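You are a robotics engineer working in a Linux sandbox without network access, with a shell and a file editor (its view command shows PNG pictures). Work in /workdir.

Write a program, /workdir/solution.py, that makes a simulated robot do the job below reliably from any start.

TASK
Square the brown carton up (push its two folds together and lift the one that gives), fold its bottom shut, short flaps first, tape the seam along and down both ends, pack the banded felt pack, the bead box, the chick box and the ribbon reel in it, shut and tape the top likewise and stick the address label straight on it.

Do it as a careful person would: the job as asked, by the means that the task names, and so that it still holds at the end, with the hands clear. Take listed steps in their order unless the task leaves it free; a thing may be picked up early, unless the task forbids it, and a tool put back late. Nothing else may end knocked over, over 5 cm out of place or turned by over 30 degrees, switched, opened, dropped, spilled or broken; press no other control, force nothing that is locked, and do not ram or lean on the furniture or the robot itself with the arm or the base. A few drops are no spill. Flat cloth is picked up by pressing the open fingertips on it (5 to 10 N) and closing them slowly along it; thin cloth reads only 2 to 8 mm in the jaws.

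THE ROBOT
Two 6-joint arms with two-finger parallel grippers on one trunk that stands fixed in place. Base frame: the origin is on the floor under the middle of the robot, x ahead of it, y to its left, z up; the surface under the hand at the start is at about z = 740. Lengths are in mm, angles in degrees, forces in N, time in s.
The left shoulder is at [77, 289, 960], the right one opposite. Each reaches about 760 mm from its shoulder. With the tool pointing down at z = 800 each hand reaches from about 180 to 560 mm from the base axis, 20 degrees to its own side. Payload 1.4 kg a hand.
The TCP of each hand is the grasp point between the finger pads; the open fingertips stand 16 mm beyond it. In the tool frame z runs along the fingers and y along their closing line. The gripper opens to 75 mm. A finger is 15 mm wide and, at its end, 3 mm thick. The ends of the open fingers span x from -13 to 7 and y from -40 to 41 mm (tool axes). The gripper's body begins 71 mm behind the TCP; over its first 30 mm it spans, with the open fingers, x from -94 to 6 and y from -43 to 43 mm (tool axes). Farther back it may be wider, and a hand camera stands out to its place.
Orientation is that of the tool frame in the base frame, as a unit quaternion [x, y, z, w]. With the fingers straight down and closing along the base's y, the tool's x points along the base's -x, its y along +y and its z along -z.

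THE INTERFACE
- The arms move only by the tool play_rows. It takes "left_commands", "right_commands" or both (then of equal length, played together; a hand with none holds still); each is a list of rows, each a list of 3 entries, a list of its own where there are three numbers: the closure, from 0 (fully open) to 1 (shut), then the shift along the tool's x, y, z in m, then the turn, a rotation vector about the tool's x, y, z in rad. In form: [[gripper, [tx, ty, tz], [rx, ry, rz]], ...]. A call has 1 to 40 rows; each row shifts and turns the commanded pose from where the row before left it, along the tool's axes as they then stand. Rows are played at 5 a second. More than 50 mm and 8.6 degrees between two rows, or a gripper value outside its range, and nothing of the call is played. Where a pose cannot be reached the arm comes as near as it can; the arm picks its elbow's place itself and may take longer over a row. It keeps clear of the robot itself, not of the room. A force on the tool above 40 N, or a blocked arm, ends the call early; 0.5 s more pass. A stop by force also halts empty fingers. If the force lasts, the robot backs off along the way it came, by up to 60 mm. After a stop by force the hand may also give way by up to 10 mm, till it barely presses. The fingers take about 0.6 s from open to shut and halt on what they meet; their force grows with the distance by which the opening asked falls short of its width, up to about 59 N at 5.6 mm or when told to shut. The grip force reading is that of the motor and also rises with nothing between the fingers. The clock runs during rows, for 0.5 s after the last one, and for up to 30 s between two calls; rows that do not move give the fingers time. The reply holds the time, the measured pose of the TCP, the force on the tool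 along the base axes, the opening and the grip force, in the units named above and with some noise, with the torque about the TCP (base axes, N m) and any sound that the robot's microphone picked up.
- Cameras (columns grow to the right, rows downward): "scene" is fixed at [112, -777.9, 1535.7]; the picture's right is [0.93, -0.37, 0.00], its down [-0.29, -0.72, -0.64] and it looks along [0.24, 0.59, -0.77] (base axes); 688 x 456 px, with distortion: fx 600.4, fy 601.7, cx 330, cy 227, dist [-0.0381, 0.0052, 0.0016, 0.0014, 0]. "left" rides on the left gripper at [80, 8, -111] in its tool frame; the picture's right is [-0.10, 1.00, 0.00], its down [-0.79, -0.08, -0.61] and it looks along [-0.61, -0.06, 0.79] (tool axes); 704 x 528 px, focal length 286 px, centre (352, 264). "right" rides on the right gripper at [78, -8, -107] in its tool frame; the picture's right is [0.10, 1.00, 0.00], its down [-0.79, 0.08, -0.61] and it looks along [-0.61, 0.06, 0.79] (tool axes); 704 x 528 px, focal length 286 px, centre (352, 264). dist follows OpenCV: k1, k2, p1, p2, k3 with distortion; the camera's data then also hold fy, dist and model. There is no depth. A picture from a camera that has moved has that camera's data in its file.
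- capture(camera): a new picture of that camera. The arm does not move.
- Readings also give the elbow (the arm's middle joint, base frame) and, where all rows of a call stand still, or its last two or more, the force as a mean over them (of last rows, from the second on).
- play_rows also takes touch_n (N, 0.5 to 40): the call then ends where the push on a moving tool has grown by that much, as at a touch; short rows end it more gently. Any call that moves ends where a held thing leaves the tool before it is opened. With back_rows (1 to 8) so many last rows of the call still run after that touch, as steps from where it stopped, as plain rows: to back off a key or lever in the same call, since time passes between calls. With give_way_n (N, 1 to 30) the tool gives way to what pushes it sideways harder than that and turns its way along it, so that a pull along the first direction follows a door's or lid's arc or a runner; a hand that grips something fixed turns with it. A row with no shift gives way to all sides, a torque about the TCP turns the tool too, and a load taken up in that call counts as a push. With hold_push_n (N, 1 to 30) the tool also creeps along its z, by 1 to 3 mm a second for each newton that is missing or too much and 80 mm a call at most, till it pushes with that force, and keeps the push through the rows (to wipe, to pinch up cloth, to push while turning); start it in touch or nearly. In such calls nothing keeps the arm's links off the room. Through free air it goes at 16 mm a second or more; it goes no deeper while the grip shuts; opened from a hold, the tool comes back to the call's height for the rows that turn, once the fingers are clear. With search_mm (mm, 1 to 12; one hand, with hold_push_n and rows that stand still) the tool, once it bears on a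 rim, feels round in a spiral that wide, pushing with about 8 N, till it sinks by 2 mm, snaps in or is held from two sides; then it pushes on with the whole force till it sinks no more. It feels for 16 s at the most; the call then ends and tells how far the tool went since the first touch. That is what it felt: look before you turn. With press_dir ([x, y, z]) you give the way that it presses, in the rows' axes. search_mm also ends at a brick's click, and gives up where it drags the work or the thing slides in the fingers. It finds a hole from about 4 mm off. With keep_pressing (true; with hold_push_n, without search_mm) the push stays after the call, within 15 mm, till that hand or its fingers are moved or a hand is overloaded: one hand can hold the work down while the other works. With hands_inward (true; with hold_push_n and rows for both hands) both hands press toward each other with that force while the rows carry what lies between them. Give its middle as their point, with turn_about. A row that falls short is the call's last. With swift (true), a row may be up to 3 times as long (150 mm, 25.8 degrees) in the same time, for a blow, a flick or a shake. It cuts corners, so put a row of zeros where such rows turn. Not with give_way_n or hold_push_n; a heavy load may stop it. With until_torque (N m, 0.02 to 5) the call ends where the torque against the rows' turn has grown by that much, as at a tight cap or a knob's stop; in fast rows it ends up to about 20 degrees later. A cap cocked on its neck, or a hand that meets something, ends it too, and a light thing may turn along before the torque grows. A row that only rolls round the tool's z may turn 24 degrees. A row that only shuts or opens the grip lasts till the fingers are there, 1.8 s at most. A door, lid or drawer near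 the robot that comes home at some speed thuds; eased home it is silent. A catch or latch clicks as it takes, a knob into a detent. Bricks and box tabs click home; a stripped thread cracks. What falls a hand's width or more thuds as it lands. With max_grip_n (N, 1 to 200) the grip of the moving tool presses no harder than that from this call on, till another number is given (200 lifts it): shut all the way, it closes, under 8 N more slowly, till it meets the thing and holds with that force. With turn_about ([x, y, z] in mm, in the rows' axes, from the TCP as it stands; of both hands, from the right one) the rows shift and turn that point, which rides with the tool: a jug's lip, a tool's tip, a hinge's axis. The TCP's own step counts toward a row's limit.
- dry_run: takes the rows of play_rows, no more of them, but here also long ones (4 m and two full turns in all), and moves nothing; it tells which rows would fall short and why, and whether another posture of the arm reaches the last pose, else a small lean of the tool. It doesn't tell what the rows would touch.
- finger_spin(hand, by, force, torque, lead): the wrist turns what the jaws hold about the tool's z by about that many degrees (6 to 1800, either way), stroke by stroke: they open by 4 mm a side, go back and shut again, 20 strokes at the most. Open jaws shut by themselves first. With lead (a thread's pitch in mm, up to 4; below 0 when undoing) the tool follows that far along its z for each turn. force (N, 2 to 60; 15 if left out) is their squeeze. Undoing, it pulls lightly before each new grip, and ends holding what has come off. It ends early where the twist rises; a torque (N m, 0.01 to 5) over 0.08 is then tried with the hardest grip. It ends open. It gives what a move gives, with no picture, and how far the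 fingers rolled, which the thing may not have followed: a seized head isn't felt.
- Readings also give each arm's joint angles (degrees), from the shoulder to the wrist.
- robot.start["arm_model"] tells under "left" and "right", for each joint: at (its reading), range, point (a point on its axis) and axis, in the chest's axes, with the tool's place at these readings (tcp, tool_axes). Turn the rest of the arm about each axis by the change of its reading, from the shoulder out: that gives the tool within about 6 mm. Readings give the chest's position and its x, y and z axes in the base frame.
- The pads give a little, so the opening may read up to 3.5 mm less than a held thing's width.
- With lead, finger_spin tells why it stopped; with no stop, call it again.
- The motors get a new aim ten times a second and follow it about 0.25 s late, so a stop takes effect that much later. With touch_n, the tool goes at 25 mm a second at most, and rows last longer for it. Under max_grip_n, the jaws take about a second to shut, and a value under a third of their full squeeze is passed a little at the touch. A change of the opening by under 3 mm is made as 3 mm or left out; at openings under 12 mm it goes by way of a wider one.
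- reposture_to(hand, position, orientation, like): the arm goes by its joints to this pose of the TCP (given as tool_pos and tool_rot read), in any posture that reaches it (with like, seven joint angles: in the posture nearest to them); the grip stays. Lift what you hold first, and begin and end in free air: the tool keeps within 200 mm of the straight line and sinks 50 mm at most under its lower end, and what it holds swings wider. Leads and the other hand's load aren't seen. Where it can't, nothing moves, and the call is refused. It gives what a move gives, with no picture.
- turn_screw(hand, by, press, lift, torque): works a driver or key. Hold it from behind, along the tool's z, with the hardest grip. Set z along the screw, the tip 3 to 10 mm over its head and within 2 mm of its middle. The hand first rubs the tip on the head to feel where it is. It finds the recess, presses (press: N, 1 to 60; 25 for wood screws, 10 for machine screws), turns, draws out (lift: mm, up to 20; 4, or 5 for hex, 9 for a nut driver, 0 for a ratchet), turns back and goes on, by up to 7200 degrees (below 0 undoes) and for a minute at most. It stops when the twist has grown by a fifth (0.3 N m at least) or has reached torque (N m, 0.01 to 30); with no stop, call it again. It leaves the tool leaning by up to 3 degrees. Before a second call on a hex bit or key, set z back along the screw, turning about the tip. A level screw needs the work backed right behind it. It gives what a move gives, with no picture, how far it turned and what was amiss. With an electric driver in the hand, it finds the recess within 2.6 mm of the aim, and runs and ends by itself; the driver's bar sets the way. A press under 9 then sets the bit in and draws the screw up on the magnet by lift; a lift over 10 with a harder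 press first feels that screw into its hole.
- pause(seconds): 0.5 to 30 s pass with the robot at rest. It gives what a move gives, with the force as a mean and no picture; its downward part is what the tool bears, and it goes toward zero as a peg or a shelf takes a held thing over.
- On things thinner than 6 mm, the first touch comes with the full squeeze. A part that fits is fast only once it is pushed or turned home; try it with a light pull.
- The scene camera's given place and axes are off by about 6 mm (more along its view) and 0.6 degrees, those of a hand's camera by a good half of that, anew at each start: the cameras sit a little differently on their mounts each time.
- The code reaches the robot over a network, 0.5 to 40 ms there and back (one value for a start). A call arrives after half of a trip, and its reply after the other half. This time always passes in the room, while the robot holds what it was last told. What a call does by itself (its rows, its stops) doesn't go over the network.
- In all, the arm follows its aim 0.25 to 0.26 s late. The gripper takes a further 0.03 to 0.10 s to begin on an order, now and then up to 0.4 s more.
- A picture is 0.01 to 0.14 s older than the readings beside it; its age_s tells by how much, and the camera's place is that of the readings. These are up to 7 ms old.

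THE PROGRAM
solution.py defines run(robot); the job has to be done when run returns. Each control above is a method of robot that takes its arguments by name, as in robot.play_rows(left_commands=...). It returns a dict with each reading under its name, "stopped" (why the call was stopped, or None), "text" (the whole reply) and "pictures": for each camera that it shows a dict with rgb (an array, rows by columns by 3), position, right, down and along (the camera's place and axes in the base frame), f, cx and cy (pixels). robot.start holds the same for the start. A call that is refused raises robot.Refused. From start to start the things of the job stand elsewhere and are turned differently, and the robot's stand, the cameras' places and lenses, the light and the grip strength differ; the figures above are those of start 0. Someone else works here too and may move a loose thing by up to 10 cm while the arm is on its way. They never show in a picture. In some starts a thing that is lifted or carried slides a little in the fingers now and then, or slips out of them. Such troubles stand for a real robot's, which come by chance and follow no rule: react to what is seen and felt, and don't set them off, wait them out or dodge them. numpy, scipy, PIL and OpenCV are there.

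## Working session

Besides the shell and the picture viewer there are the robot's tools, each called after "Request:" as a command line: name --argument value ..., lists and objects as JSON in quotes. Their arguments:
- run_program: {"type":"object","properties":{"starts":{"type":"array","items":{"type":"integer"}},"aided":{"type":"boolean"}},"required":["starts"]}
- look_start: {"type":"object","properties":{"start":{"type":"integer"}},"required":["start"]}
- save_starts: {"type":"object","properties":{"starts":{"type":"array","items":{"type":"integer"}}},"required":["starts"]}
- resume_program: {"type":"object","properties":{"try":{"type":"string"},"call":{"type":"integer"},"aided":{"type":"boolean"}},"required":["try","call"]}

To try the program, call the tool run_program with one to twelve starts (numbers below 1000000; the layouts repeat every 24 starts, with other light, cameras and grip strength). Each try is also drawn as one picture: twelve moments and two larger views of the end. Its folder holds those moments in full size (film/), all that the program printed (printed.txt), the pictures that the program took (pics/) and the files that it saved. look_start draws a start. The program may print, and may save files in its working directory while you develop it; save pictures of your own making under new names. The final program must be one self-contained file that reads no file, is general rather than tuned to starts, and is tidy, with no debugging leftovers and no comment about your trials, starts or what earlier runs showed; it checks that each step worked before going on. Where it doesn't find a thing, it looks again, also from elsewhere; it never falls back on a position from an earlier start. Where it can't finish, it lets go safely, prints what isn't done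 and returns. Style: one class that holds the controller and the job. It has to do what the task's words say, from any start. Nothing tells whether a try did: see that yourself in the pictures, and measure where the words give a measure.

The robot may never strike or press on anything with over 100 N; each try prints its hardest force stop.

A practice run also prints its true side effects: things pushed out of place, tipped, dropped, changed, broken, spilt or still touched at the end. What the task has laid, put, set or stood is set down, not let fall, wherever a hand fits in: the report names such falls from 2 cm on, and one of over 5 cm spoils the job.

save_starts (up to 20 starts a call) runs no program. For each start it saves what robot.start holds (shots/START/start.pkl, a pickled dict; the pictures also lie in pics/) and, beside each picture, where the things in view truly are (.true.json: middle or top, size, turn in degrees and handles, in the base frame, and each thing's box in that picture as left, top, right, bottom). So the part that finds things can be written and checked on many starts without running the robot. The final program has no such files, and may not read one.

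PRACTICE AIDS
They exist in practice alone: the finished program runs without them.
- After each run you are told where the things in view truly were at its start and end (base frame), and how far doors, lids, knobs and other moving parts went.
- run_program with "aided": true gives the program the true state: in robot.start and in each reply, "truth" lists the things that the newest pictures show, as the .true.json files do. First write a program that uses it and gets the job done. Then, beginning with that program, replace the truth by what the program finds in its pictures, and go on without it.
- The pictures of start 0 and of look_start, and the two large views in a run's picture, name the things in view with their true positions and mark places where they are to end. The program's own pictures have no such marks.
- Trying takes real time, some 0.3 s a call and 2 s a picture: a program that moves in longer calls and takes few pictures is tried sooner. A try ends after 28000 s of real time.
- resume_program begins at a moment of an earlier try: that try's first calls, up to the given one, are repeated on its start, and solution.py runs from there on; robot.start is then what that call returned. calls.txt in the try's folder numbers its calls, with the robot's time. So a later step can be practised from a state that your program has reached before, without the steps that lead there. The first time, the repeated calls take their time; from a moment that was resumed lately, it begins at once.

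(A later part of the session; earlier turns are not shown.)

```bash
cd /workdir; R=$(./last.sh); echo $R; cat $R/log.txt
```

```text
/workdir/runs/031_start1
flat mu 0.52 [1.9 1.9 -5.1] [16 16 -2] mu 0.65 [-2.6 -2.9 -6.0] [-12 -9 -1]         lw:2 rw:2 | [432 -105 742] yaw -89.0 tilt 0
pitch15 mu 0.60 [2.0 2.3 -5.1] [11 17 -2] mu 0.72 [-3.0 -3.1 -6.1] [-10 -5 -1]         lw:2 rw:2 | [432 -105 742] yaw -89.0 tilt 0
pitch30 mu 0.62 [2.3 2.4 -5.3] [9 16 -3] mu 0.67 [-2.9 -3.4 -6.7] [-10 -4 -1]         lw:2 rw:2 | [432 -105 742] yaw -89.0 tilt 0
pitch45 mu 0.58 [2.4 2.3 -5.8] [10 17 -3] mu 0.53 [-1.6 -4.4 -8.7] [-12 -4 -2]         lw:2 rw:2 | [431 -104 742] yaw -89.0 tilt 0
  50.3  L p[342 -28 788] e[0.3 -1.2 43.8] 0.4° F[-2 2 1] w0.0  {left hand out of reach, approached as far as the arm can: row 2 (row 2: the arm would meet the other arm; short by 8.0 mm and 0.0 degrees)}
  51.0  L p[342 -28 788] e[-27.5 -29.1 43.9] 0.5° F[-1 1 1] w0.0  {left hand out of reach, approached as far as the arm can: row 1 (row 1: the arm would meet the other arm; short by 6.0 mm and 0.0 degrees)}
  51.7  L p[342 -28 788] e[28.3 26.7 44.2] 0.3° F[-0 1 -1] w0.0  {left hand out of reach, approached as far as the arm can: row 1 (row 1: the arm would meet the other arm; short by 6.0 mm and 0.0 degrees)}
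pitch-7 mu 1.82 [0.0 -0.0 -0.0] [-0 0 26] mu 1.82 [0.0 -0.0 -0.0] [-0 0 26]         lw:2 rw:2 | [431 -104 742] yaw -89.0 tilt 0
roll-40 mu 0.84 [1.6 2.5 -3.5] [19 23 -5] mu 0.67 [-3.4 -4.5 -8.3] [-6 -13 -3]         lw:2 rw:2 | [431 -104 742] yaw -89.0 tilt 0
roll-40 p0 mu 0.81 [2.1 2.3 -3.8] [18 21 -4] mu 0.62 [-3.4 -3.7 -8.0] [-9 -13 -2]         lw:2 rw:2 | [431 -105 742] yaw -89.0 tilt 0
```

```bash
cd /workdir; cat > solution.py <<'E'
import sys; sys.path.insert(0,'/workdir')
from lib import *
from exp import *
def run(robot):
    g=Rig(robot,CAL1)
    c=A(431.7,-106.3,818.5); d=unit(A(.02,-1,0)); n=np.cross(Z,d)
    RR=frame(-Z-d*np.tan(np.radians(40))+n*np.tan(np.radians(10)),-n); sr=-np.sign(RR[:,1]@d)
    PT={'left':A(-10,0,16),'right':A(0,3*sr,16)}
    def way(h,f,back=0,up=0,a=0,gam=30):
        x=rot(d,-30-a)@n; gam=np.radians(gam); RL=frame(d*np.cos(gam)+x*np.sin(gam),x)
        N,w,R=(d,60,RL) if h=='left' else (-d,0,RR)
        return loaded(h,at(c-(112+back)*N+up*Z,R,PT[h],g=1-w/75),f*N+Z*.45*(up>0),PT[h])
    def rep(tag):
        cb,Bb=box_pose(g); print('      ',tag,'tips in box',*[f1(Bb.T@(tip(g,h,PT[h]+A(0,s,0))-cb)) for h,s in(('left',-31),('left',31),('right',0))],g.carton().split('|')[0].strip(),f0(cb),f2(Bb[:,0]),f2(Bb[:,2]),f1(push(g,'left')),f1(push(g,'right')))
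    g.verbose=False; F=8; rep('0')
    for up in(60,85,60,85):
        g.move(**{h:[way(h,F,0,up)] for h in PT},mm=3,deg=3); rep('up%d'%up)
    for a in (-4,-8,-12,-6,0):
        g.move(**{h:[way(h,F,0,85,a)] for h in PT},mm=6,deg=2); rep('a%d'%a)
    for gam in (25,20,15):
        g.move(**{h:[way(h,F,0,85,0,gam)] for h in PT},mm=6,deg=2); rep('g%d'%gam)
    for a in (4,8,12,20,30):
        g.move(**{h:[way(h,F,0,85,a,15)] for h in PT},mm=6,deg=2); rep('a%d'%a)
E
```

```text
(no output)
```

Request:
resume_program --try "027_start1" --call 23 --aided true

```text
start 1: the program ran to its end; ended at 78 s after 17 calls; force stops 0; side effects: post carton right is still touched; post carton left is still touched; picture: runs/032_start1/film.png
truly, at the start (base frame, mm): brown carton middle [433.0, -105.0, 742.0], turned -90.0 degrees; banded felt pack middle [288.0, 242.0, 753.0], turned 80.0 degrees; brown carton inside top [391.0, -105.0, 818.0], turned -90.0 degrees; bead box middle [372.0, 131.0, 754.0], turned 160.0 degrees; chick box middle [629.0, 25.0, 757.0], turned 136.0 degrees; ribbon reel middle [415.0, 279.0, 752.0], turned 103.0 degrees; address label middle [588.0, 155.0, 815.0], turned -90.0 degrees; brown carton left bottom flap middle [351.0, -70.0, 748.0], turned to 0.0 degrees (shut 90.0, open 0.0); brown carton front bottom flap middle [347.0, -105.0, 742.0], turned to 0.0 degrees (shut 90.0, open 0.0); brown carton left wall middle [433.0, -70.0, 748.0], turned to 2.0 degrees (shut 90.0, open 0.0); brown carton back bottom flap middle [347.0, -255.0, 751.0], turned to 0.0 degrees (shut 90.0, open 0.0); brown carton back wall middle [433.0, -255.0, 751.0], turned to 178.0 degrees (shut 90.0, open 0.0); brown carton right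 bottom flap middle [351.0, -290.0, 744.0], turned to -0.0 degrees (shut 90.0, open 0.0); brown carton left top flap middle [515.0, -70.0, 748.0], turned to 0.0 degrees (shut 90.0, open 0.0); brown carton front top flap middle [519.0, -105.0, 742.0], turned to 0.0 degrees (shut 90.0, open 0.0); brown carton right wall middle [433.0, -290.0, 744.0], turned to 2.0 degrees (shut 90.0, open 0.0)
truly, at the end (base frame, mm): brown carton middle [387.0, -102.0, 831.0], turned -86.0 degrees; banded felt pack middle [288.0, 242.0, 753.0], turned 80.0 degrees; chick box middle [629.0, 25.0, 757.0], turned 136.0 degrees; address label middle [588.0, 155.0, 815.0], turned -90.0 degrees; brown carton right wall middle [435.0, -215.0, 898.0], turned to 85.6 degrees (shut 90.0, open 0.0); brown carton left wall middle [420.0, 8.0, 895.0], turned to 85.6 degrees (shut 90.0, open 0.0); brown carton right bottom flap middle [365.0, -220.0, 941.0], turned to -0.0 degrees (shut 90.0, open 0.0); brown carton left top flap middle [490.0, 12.0, 852.0], turned to 0.0 degrees (shut 90.0, open 0.0); brown carton left bottom flap middle [350.0, 4.0, 939.0], turned to 0.0 degrees (shut 90.0, open 0.0); brown carton right top flap middle [505.0, -211.0, 854.0], turned to -0.0 degrees (shut 90.0, open 0.0); brown carton back wall middle [468.0, -106.0, 962.0], turned to 94.4 degrees (shut 90.0, open 0.0); brown carton back bottom flap middle [395.0, -110.0, 1007.0], turned to 0.0 degrees (shut 90.0, open 0.0); brown carton back top flap middle [542.0, -101.0, 916.0], turned to 0.0 degrees (shut 90.0, open 0.0); brown carton front top flap middle [461.0, -97.0, 786.0], turned to 0.1 degrees (shut 90.0, open 0.0); brown carton front bottom flap middle [314.0, -106.0, 877.0], turned to 0.4 degrees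 (shut 90.0, open 0.0); label feeder middle [614.0, 155.0, 777.0], turned -90.0 degrees
truly, parts that move: brown carton left bottom flap turns from 90 (shut) to 0 (open) degrees: 0 at the start, 0 to 0 on the way, 0 at the end; brown carton front bottom flap turns from 90 (shut) to 0 (open) degrees: 0 at the start, 0 to 0.4 on the way, 0.4 at the end; brown carton left wall turns from 90 (shut) to 0 (open) degrees: 2 at the start, 2 to 87.1 on the way, 85.6 at the end; brown carton back bottom flap turns from 90 (shut) to 0 (open) degrees: 0 at the start, 0 to 0 on the way, 0 at the end; brown carton back wall turns from 90 (shut) to 0 (open) degrees: 178 at the start, 92.9 to 178 on the way, 94.4 at the end; brown carton right bottom flap turns from 90 (shut) to 0 (open) degrees: -0 at the start, -0 to -0 on the way, -0 at the end; brown carton left top flap turns from 90 (shut) to 0 (open) degrees: 0 at the start, 0 to 0 on the way, 0 at the end; brown carton front top flap turns from 90 (shut) to 0 (open) degrees: 0 at the start, 0 to 0.1 on the way, 0.1 at the end
```

```bash
cd /workdir; R=$(./last.sh); echo $R; cat $R/log.txt
```

```text
/workdir/runs/032_start1
state 55.0_431.5_-226.2 55.0_431.5_-226.1.pk
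       0 tips in box [-108.5 22.1 -16.4] [-105.7 -31.9 14.0] [111.0 0.2 -2.4] lw:87 rw:87 [430 -104 898] [0.04 -1.00 0.03] [1.00 0.04 -0.01] [0.7 -7.5 0.1] [0.1 6.6 1.3]
       up60 tips in box [-109.0 22.2 -16.9] [-104.2 -31.6 13.6] [111.2 0.0 -2.1] lw:85 rw:85 [432 -104 878] [0.05 -1.00 0.06] [1.00 0.04 -0.02] [0.8 -7.5 0.7] [-0.1 7.8 -0.7]
       up85 tips in box [-108.8 22.0 -17.0] [-105.4 -31.9 13.4] [111.0 -0.1 -2.5] lw:86 rw:86 [430 -104 898] [0.05 -1.00 0.03] [1.00 0.05 -0.02] [2.2 -8.9 -0.2] [-0.4 6.2 1.7]
       up60 tips in box [-108.9 22.6 -16.9] [-103.9 -31.3 13.4] [111.1 0.3 -2.1] lw:84 rw:84 [431 -104 877] [0.04 -1.00 0.06] [1.00 0.04 -0.03] [0.2 -7.0 1.4] [0.0 7.8 -0.6]
       up85 tips in box [-108.8 22.1 -16.4] [-104.9 -31.8 14.1] [110.9 0.0 -2.8] lw:86 rw:86 [429 -104 897] [0.05 -1.00 0.04] [1.00 0.05 -0.03] [1.7 -8.6 0.2] [-0.4 6.1 1.7]
       a-4 tips in box [-108.6 22.1 -16.1] [-105.7 -31.9 14.2] [110.9 0.0 -2.3] lw:87 rw:87 [430 -104 898] [0.04 -1.00 0.03] [1.00 0.04 0.03] [2.2 -8.7 0.3] [-0.3 6.3 1.5]
       a-8 tips in box [-108.5 22.0 -16.8] [-105.8 -32.0 13.5] [110.9 1.1 -2.3] lw:87 rw:87 [430 -104 899] [0.03 -1.00 0.03] [0.99 0.04 0.10] [1.8 -8.4 0.5] [-0.3 6.3 1.5]
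       a-12 tips in box [-108.5 21.9 -17.0] [-106.0 -32.2 13.2] [110.8 0.9 -2.2] lw:87 rw:87 [432 -104 899] [0.02 -1.00 0.03] [0.98 0.03 0.17] [0.3 -7.2 1.3] [-0.3 6.3 1.5]
       a-6 tips in box [-109.0 22.0 -16.5] [-105.1 -32.1 13.7] [110.9 0.5 -2.6] lw:86 rw:86 [430 -104 898] [0.04 -1.00 0.04] [1.00 0.05 0.08] [1.1 -8.5 0.1] [-0.3 6.3 1.5]
       a0 tips in box [-108.9 22.0 -16.2] [-104.7 -31.9 14.1] [110.9 -0.0 -2.5] lw:85 rw:85 [429 -104 897] [0.05 -1.00 0.04] [1.00 0.05 -0.02] [0.5 -8.0 0.4] [-0.3 6.3 1.5]
       g25 tips in box [-109.4 22.4 -16.5] [-105.2 -31.6 13.8] [110.9 -0.1 -2.4] lw:85 rw:85 [429 -104 898] [0.05 -1.00 0.04] [1.00 0.05 -0.03] [1.5 -9.0 0.5] [-0.3 6.3 1.5]
       g20 tips in box [-109.8 22.3 -16.7] [-105.8 -31.7 13.5] [110.8 0.1 -2.7] lw:85 rw:85 [429 -104 898] [0.06 -1.00 0.03] [1.00 0.06 -0.04] [1.8 -9.6 0.7] [-0.3 6.3 1.5]
       g15 tips in box [-109.8 22.3 -16.5] [-106.7 -31.9 13.6] [110.9 -0.0 -2.5] lw:86 rw:86 [429 -104 899] [0.05 -1.00 0.03] [1.00 0.05 -0.04] [1.7 -9.7 0.2] [-0.3 6.3 1.4]
       a4 tips in box [-109.7 23.0 -16.4] [-106.7 -31.0 13.9] [111.0 -0.5 -2.7] lw:86 rw:86 [430 -104 898] [0.05 -1.00 0.03] [0.99 0.04 -0.09] [0.7 -8.0 0.4] [-0.3 6.4 1.4]
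       a8 tips in box [-109.8 22.7 -16.1] [-106.3 -31.3 14.2] [110.9 -0.8 -3.0] lw:86 rw:86 [430 -104 897] [0.05 -1.00 0.04] [0.99 0.04 -0.17] [0.1 -7.2 0.8] [-0.3 6.4 1.4]
       a12 tips in box [-109.7 22.7 -15.7] [-106.3 -31.2 14.6] [111.1 -1.2 -2.9] lw:86 rw:86 [429 -104 897] [0.05 -1.00 0.03] [0.97 0.05 -0.23] [0.3 -7.6 0.8] [-0.3 6.4 1.4]
       a20 tips in box [-109.6 22.9 -14.9] [-106.3 -31.1 15.4] [111.1 -2.0 -3.5] lw:86 rw:86 [429 -104 897] [0.06 -1.00 0.02] [0.93 0.05 -0.37] [0.6 -7.4 0.8] [-0.3 6.4 1.4]
       a30 tips in box [-109.9 22.7 -14.1] [-106.5 -31.3 16.1] [111.0 -2.3 -4.3] lw:86 rw:86 [428 -104 896] [0.07 -1.00 0.01] [0.85 0.05 -0.52] [0.2 -7.2 0.6] [-0.3 6.4 1.3]
```

```bash
cd /workdir; python3 - <<'E'
s=open('solution.py').read()
i=s.index("    for up in(60,85")
s=s[:i]+"""    for a in (50,70,90):
        g.move(**{h:[way(h,F,0,85,b,15) for b in(a-10,a)] for h in PT},mm=8,deg=3); rep('a%d'%a)
    for up in(52,42):
        g.move(**{h:[way(h,F,0,up,90,15)] for h in PT},mm=6,deg=2); rep('up%d'%up)
    g.move(**{h:[way(h,0,3,44,90,15),way(h,0,30,44,90,15)] for h in PT},mm=6,deg=2); rep('off')
    jgo(g,left=[(g.cmd['left'][0]+A(-20,70,60),g.cmd['left'][1])],right=[(g.cmd['right'][0]+A(0,-100,40),g.cmd['right'][1])])
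    show(g,'B')
"""
open('solution.py','w').write(s)
E
tail -n 1 runs/032_start1/calls.txt
```

```text
40 78.3 s play_rows
```

Request:
resume_program --try "032_start1" --call 40 --aided true

```text
start 1: the program ran to its end; ended at 92 s after 8 calls; force stops 0; side effects: none; picture: runs/033_start1/film.png
truly, at the start (base frame, mm): brown carton middle [433.0, -105.0, 742.0], turned -90.0 degrees; banded felt pack middle [288.0, 242.0, 753.0], turned 80.0 degrees; brown carton inside top [391.0, -105.0, 818.0], turned -90.0 degrees; bead box middle [372.0, 131.0, 754.0], turned 160.0 degrees; chick box middle [629.0, 25.0, 757.0], turned 136.0 degrees; ribbon reel middle [415.0, 279.0, 752.0], turned 103.0 degrees; address label middle [588.0, 155.0, 815.0], turned -90.0 degrees; brown carton left bottom flap middle [351.0, -70.0, 748.0], turned to 0.0 degrees (shut 90.0, open 0.0); brown carton front bottom flap middle [347.0, -105.0, 742.0], turned to 0.0 degrees (shut 90.0, open 0.0); brown carton left wall middle [433.0, -70.0, 748.0], turned to 2.0 degrees (shut 90.0, open 0.0); brown carton back bottom flap middle [347.0, -255.0, 751.0], turned to 0.0 degrees (shut 90.0, open 0.0); brown carton back wall middle [433.0, -255.0, 751.0], turned to 178.0 degrees (shut 90.0, open 0.0); brown carton right bottom flap middle [351.0, -290.0, 744.0], turned to -0.0 degrees (shut 90.0, open 0.0); brown carton left top flap middle [515.0, -70.0, 748.0], turned to 0.0 degrees (shut 90.0, open 0.0); brown carton front top flap middle [519.0, -105.0, 742.0], turned to 0.0 degrees (shut 90.0, open 0.0); brown carton right wall middle [433.0, -290.0, 744.0], turned to 2.0 degrees (shut 90.0, open 0.0)
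truly, at the end (base frame, mm): brown carton middle [351.0, -103.0, 864.0], turned -86.0 degrees; banded felt pack middle [288.0, 242.0, 753.0], turned 80.0 degrees; brown carton inside top [427.0, -98.0, 906.0], turned -86.0 degrees; bead box middle [372.0, 131.0, 754.0], turned 160.0 degrees; chick box middle [629.0, 25.0, 757.0], turned 136.0 degrees; ribbon reel middle [415.0, 279.0, 752.0], turned 103.0 degrees; address label middle [588.0, 155.0, 815.0], turned -90.0 degrees; brown carton left bottom flap middle [420.0, 7.0, 946.0], turned to 0.0 degrees (shut 90.0, open 0.0); brown carton left wall middle [421.0, 7.0, 864.0], turned to 84.9 degrees (shut 90.0, open 0.0); brown carton right bottom flap middle [434.0, -216.0, 946.0], turned to -0.0 degrees (shut 90.0, open 0.0); brown carton right wall middle [434.0, -216.0, 864.0], turned to 84.9 degrees (shut 90.0, open 0.0); brown carton left top flap middle [421.0, 7.0, 782.0], turned to 0.0 degrees (shut 90.0, open 0.0); brown carton right top flap middle [434.0, -216.0, 782.0], turned to -0.0 degrees (shut 90.0, open 0.0); red tape gun middle [467.0, -523.0, 769.0], turned 5.0 degrees; brown carton front bottom flap middle [351.0, -103.0, 950.0], turned to 0.4 degrees (shut 90.0, open 0.0); brown carton back bottom flap middle [504.0, -107.0, 950.0], turned to 0.0 degrees (shut 90.0, open 0.0)
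truly, parts that move: brown carton left bottom flap turns from 90 (shut) to 0 (open) degrees: 0 at the start, 0 to 0 on the way, 0 at the end; brown carton front bottom flap turns from 90 (shut) to 0 (open) degrees: 0 at the start, 0 to 0.4 on the way, 0.4 at the end; brown carton left wall turns from 90 (shut) to 0 (open) degrees: 2 at the start, 2 to 87.1 on the way, 84.9 at the end; brown carton back bottom flap turns from 90 (shut) to 0 (open) degrees: 0 at the start, 0 to 0 on the way, 0 at the end; brown carton back wall turns from 90 (shut) to 0 (open) degrees: 178 at the start, 92.9 to 178 on the way, 95.1 at the end; brown carton right bottom flap turns from 90 (shut) to 0 (open) degrees: -0 at the start, -0 to -0 on the way, -0 at the end; brown carton left top flap turns from 90 (shut) to 0 (open) degrees: 0 at the start, 0 to 0 on the way, 0 at the end; brown carton front top flap turns from 90 (shut) to 0 (open) degrees: 0 at the start, 0 to 0.1 on the way, 0.1 at the end
```

```bash
cd /workdir; R=$(./last.sh); echo $R; cat $R/log.txt;  tail -n 1 $R/calls.txt; cp $R/B.png v/a.png
```

```text
/workdir/runs/033_start1
state 78.3_430.8_-226.1 78.3_430.9_-225.9.pk
       0 tips in box [-109.7 22.8 -14.2] [-106.3 -31.2 16.0] [111.3 -2.3 -4.0] lw:86 rw:86 [428 -104 896] [0.07 -1.00 0.01] [0.85 0.05 -0.52] [0.1 -7.0 0.7] [-0.4 6.4 1.3]
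       a50 tips in box [-109.4 23.0 -12.7] [-106.6 -31.0 17.7] [111.1 -3.4 -6.1] lw:86 rw:86 [427 -104 900] [0.06 -1.00 -0.04] [0.63 0.07 -0.77] [0.6 -8.0 0.0] [-0.4 6.4 1.3]
       a70 tips in box [-110.4 22.2 -10.7] [-106.3 -31.7 19.7] [110.8 -3.5 -8.3] lw:85 rw:85 [426 -104 901] [0.06 -1.00 -0.07] [0.33 0.09 -0.94] [0.7 -7.9 -0.1] [-0.4 6.5 1.3]
       a90 tips in box [-110.4 21.0 -9.8] [-105.3 -32.8 20.5] [110.6 -2.7 -10.1] lw:84 rw:84 [425 -104 903] [0.05 -0.99 -0.10] [-0.01 0.10 -1.00] [0.2 -7.5 -0.0] [-0.3 6.6 1.2]
       up52 tips in box [-110.3 21.7 -9.4] [-105.3 -32.1 21.0] [110.7 -2.8 -9.9] lw:84 rw:84 [428 -105 873] [0.06 -1.00 -0.07] [-0.02 0.07 -1.00] [0.2 -7.1 -0.0] [-0.7 7.7 -0.3]
       up42 tips in box [-110.0 21.5 -9.5] [-106.2 -32.4 21.0] [110.7 -2.8 -8.2] lw:86 rw:86 [429 -105 870] [0.04 -1.00 -0.06] [0.00 0.06 -1.00] [-0.3 -7.8 -1.0] [0.2 9.3 -2.5]
       off tips in box [-139.3 17.5 -15.9] [-137.2 -36.2 15.0] [140.4 2.0 -1.6] lw:85 rw:85 [427 -105 864] [0.06 -1.00 0.00] [0.00 0.00 -1.00] [-0.5 1.0 0.5] [-0.3 -0.3 0.2]
   BOX [427 -105 864] x [0.06 -1.00 -0.00] z [0.00 0.00 -1.00] lw:85 rw:85
48 91.6 s capture
```

View /workdir/v/a.png

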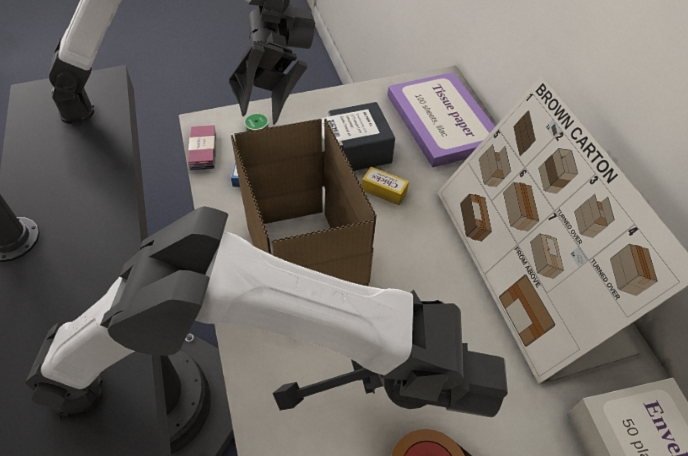

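```bash
cd /workdir; cat >> exp.py <<'E'
def flap_pt(c,out,D,hz,th,r,along=0):
    "point on the outer face of an upper flap; out: outward normal of its wall"
    t=np.radians(th); return c+out*D+Z*hz+r*(Z*np.cos(t)-out*np.sin(t))+2.5*(out*np.cos(t)+Z*np.sin(t))+along*np.cross(Z,out)
E
cat > solution.py <<'E'
import sys; sys.path.insert(0,'/workdir')
from lib import *
from exp import *
def run(robot):
    g=Rig(robot,CAL1); g.verbose=False
    c,B=show(g); e=unit(B[:,0]*A(1,1,0))
    O={'left':-e,'right':e}; PT=A(-5,0,16)
    def way(h,th,r,tilt):
        o=O[h]; R=frame(-Z-o*np.tan(np.radians(tilt)),o); return at(flap_pt(c,o,110,44.9,th,r),R,PT,g=1)
    jgo(g,**{h:[way(h,-30,110,55),way(h,-15,66,55)] for h in O})
    for th,r,t in((0,66,55),(30,60,50),(60,55,42),(90,50,35),(105,50,30),(120,50,28)):
        g.move(**{h:[way(h,th,r,t)] for h in O},mm=8,deg=3); print(th,g.carton(),f1(push(g,'left')),f1(push(g,'right')))
    show(g,'s')
    g.move(**{h:[way(h,90,55,30),way(h,50,75,35),way(h,20,120,45)] for h in O},mm=15,deg=4)
    show(g,'s1')
E
```

```text
(no output)
```

Request:
resume_program --try "033_start1" --call 48 --aided true

```text
start 1: the program crashed; ended at 92 s after 1 calls; force stops 0; side effects: none; picture: runs/034_start1/film.png
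truly, at the start (base frame, mm): brown carton middle [433.0, -105.0, 742.0], turned -90.0 degrees; banded felt pack middle [288.0, 242.0, 753.0], turned 80.0 degrees; brown carton inside top [391.0, -105.0, 818.0], turned -90.0 degrees; bead box middle [372.0, 131.0, 754.0], turned 160.0 degrees; chick box middle [629.0, 25.0, 757.0], turned 136.0 degrees; ribbon reel middle [415.0, 279.0, 752.0], turned 103.0 degrees; address label middle [588.0, 155.0, 815.0], turned -90.0 degrees; brown carton left bottom flap middle [351.0, -70.0, 748.0], turned to 0.0 degrees (shut 90.0, open 0.0); brown carton front bottom flap middle [347.0, -105.0, 742.0], turned to 0.0 degrees (shut 90.0, open 0.0); brown carton left wall middle [433.0, -70.0, 748.0], turned to 2.0 degrees (shut 90.0, open 0.0); brown carton back bottom flap middle [347.0, -255.0, 751.0], turned to 0.0 degrees (shut 90.0, open 0.0); brown carton back wall middle [433.0, -255.0, 751.0], turned to 178.0 degrees (shut 90.0, open 0.0); brown carton right bottom flap middle [351.0, -290.0, 744.0], turned to -0.0 degrees (shut 90.0, open 0.0); brown carton left top flap middle [515.0, -70.0, 748.0], turned to 0.0 degrees (shut 90.0, open 0.0); brown carton front top flap middle [519.0, -105.0, 742.0], turned to 0.0 degrees (shut 90.0, open 0.0); brown carton right wall middle [433.0, -290.0, 744.0], turned to 2.0 degrees (shut 90.0, open 0.0)
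truly, at the end (base frame, mm): brown carton middle [351.0, -103.0, 864.0], turned -86.0 degrees; banded felt pack middle [288.0, 242.0, 753.0], turned 80.0 degrees; brown carton inside top [427.0, -98.0, 906.0], turned -86.0 degrees; bead box middle [372.0, 131.0, 754.0], turned 160.0 degrees; chick box middle [629.0, 25.0, 757.0], turned 136.0 degrees; ribbon reel middle [415.0, 279.0, 752.0], turned 103.0 degrees; address label middle [588.0, 155.0, 815.0], turned -90.0 degrees; brown carton left bottom flap middle [420.0, 7.0, 946.0], turned to 0.0 degrees (shut 90.0, open 0.0); brown carton left wall middle [421.0, 7.0, 864.0], turned to 84.9 degrees (shut 90.0, open 0.0); brown carton right bottom flap middle [434.0, -216.0, 946.0], turned to -0.0 degrees (shut 90.0, open 0.0); brown carton right wall middle [434.0, -216.0, 864.0], turned to 84.9 degrees (shut 90.0, open 0.0); brown carton left top flap middle [421.0, 7.0, 782.0], turned to 0.0 degrees (shut 90.0, open 0.0); brown carton right top flap middle [434.0, -216.0, 782.0], turned to -0.0 degrees (shut 90.0, open 0.0); red tape gun middle [467.0, -523.0, 769.0], turned 5.0 degrees; brown carton front bottom flap middle [351.0, -103.0, 950.0], turned to 0.4 degrees (shut 90.0, open 0.0); brown carton back bottom flap middle [504.0, -107.0, 950.0], turned to 0.0 degrees (shut 90.0, open 0.0)
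truly, parts that move: brown carton left bottom flap turns from 90 (shut) to 0 (open) degrees: 0 at the start, 0 to 0 on the way, 0 at the end; brown carton front bottom flap turns from 90 (shut) to 0 (open) degrees: 0 at the start, 0 to 0.4 on the way, 0.4 at the end; brown carton left wall turns from 90 (shut) to 0 (open) degrees: 2 at the start, 2 to 86.1 on the way, 84.9 at the end; brown carton back bottom flap turns from 90 (shut) to 0 (open) degrees: 0 at the start, 0 to 0 on the way, 0 at the end; brown carton back wall turns from 90 (shut) to 0 (open) degrees: 178 at the start, 93.9 to 178 on the way, 95.1 at the end; brown carton right bottom flap turns from 90 (shut) to 0 (open) degrees: -0 at the start, -0 to -0 on the way, -0 at the end; brown carton left top flap turns from 90 (shut) to 0 (open) degrees: 0 at the start, 0 to 0 on the way, 0 at the end; brown carton front top flap turns from 90 (shut) to 0 (open) degrees: 0 at the start, 0 to 0.1 on the way, 0.1 at the end
Traceback (most recent call last):
  File "solution.py", line 10, in run
    jgo(g,**{h:[way(h,-30,110,55),way(h,-15,66,55)] for h in O})
    ~~~^^^^^^^^^^^^^^^^^^^^^^^^^^^^^^^^^^^^^^^^^^^^^^^^^^^^^^^^^
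  File "/workdir/lib.py", line 182, in jgo
    return g.move(**{h:jway(g,h,*w) for h,w in(('left',left),('right',right)) if w},**kw)
                       ~~~~^^^^^^^^
  File "/workdir/lib.py", line 175, in jway
    if m<0: raise RuntimeError('unreachable %s %s %s'%(h,f0(w[0]),q1))
            ^^^^^^^^^^^^^^^^^^^^^^^^^^^^^^^^^^^^^^^^^^^^^^^^^^^^^^^^^^
RuntimeError: unreachable right [439 -287 1008] [ -13.69107078   44.42861088   46.55541633  117.77027356   38.06172586
 -119.24201333]
```

```bash
cd /workdir; R=$(./last.sh); echo $R; cat $R/log.txt;  tail -n 1 $R/calls.txt; python3 tile.py a 2 1 $R/s.png $R/s1.png
```

```text
/workdir/runs/034_start1
state 91.6_408.2_-349.8 91.6_408.3_-349.6.pk
   BOX [427 -105 864] x [0.06 -1.00 -0.00] z [0.00 0.00 -1.00] lw:85 rw:85
49 91.6 s capture
missing /workdir/runs/034_start1/s.png
missing /workdir/runs/034_start1/s1.png[ WARN:0@0.004] global loadsave.cpp:275 findDecoder imread_('/workdir/runs/034_start1/s.png'): can't open/read file: check file path/integrity
[ WARN:0@0.005] global loadsave.cpp:275 findDecoder imread_('/workdir/runs/034_start1/s1.png'): can't open/read file: check file path/integrity
Traceback (most recent call last):
  File "/workdir/tile.py", line 14, in <module>
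    H=max(i.shape[0] for i in ims); W=max(i.shape[1] for i in ims)
ValueError: max() iterable argument is empty
```

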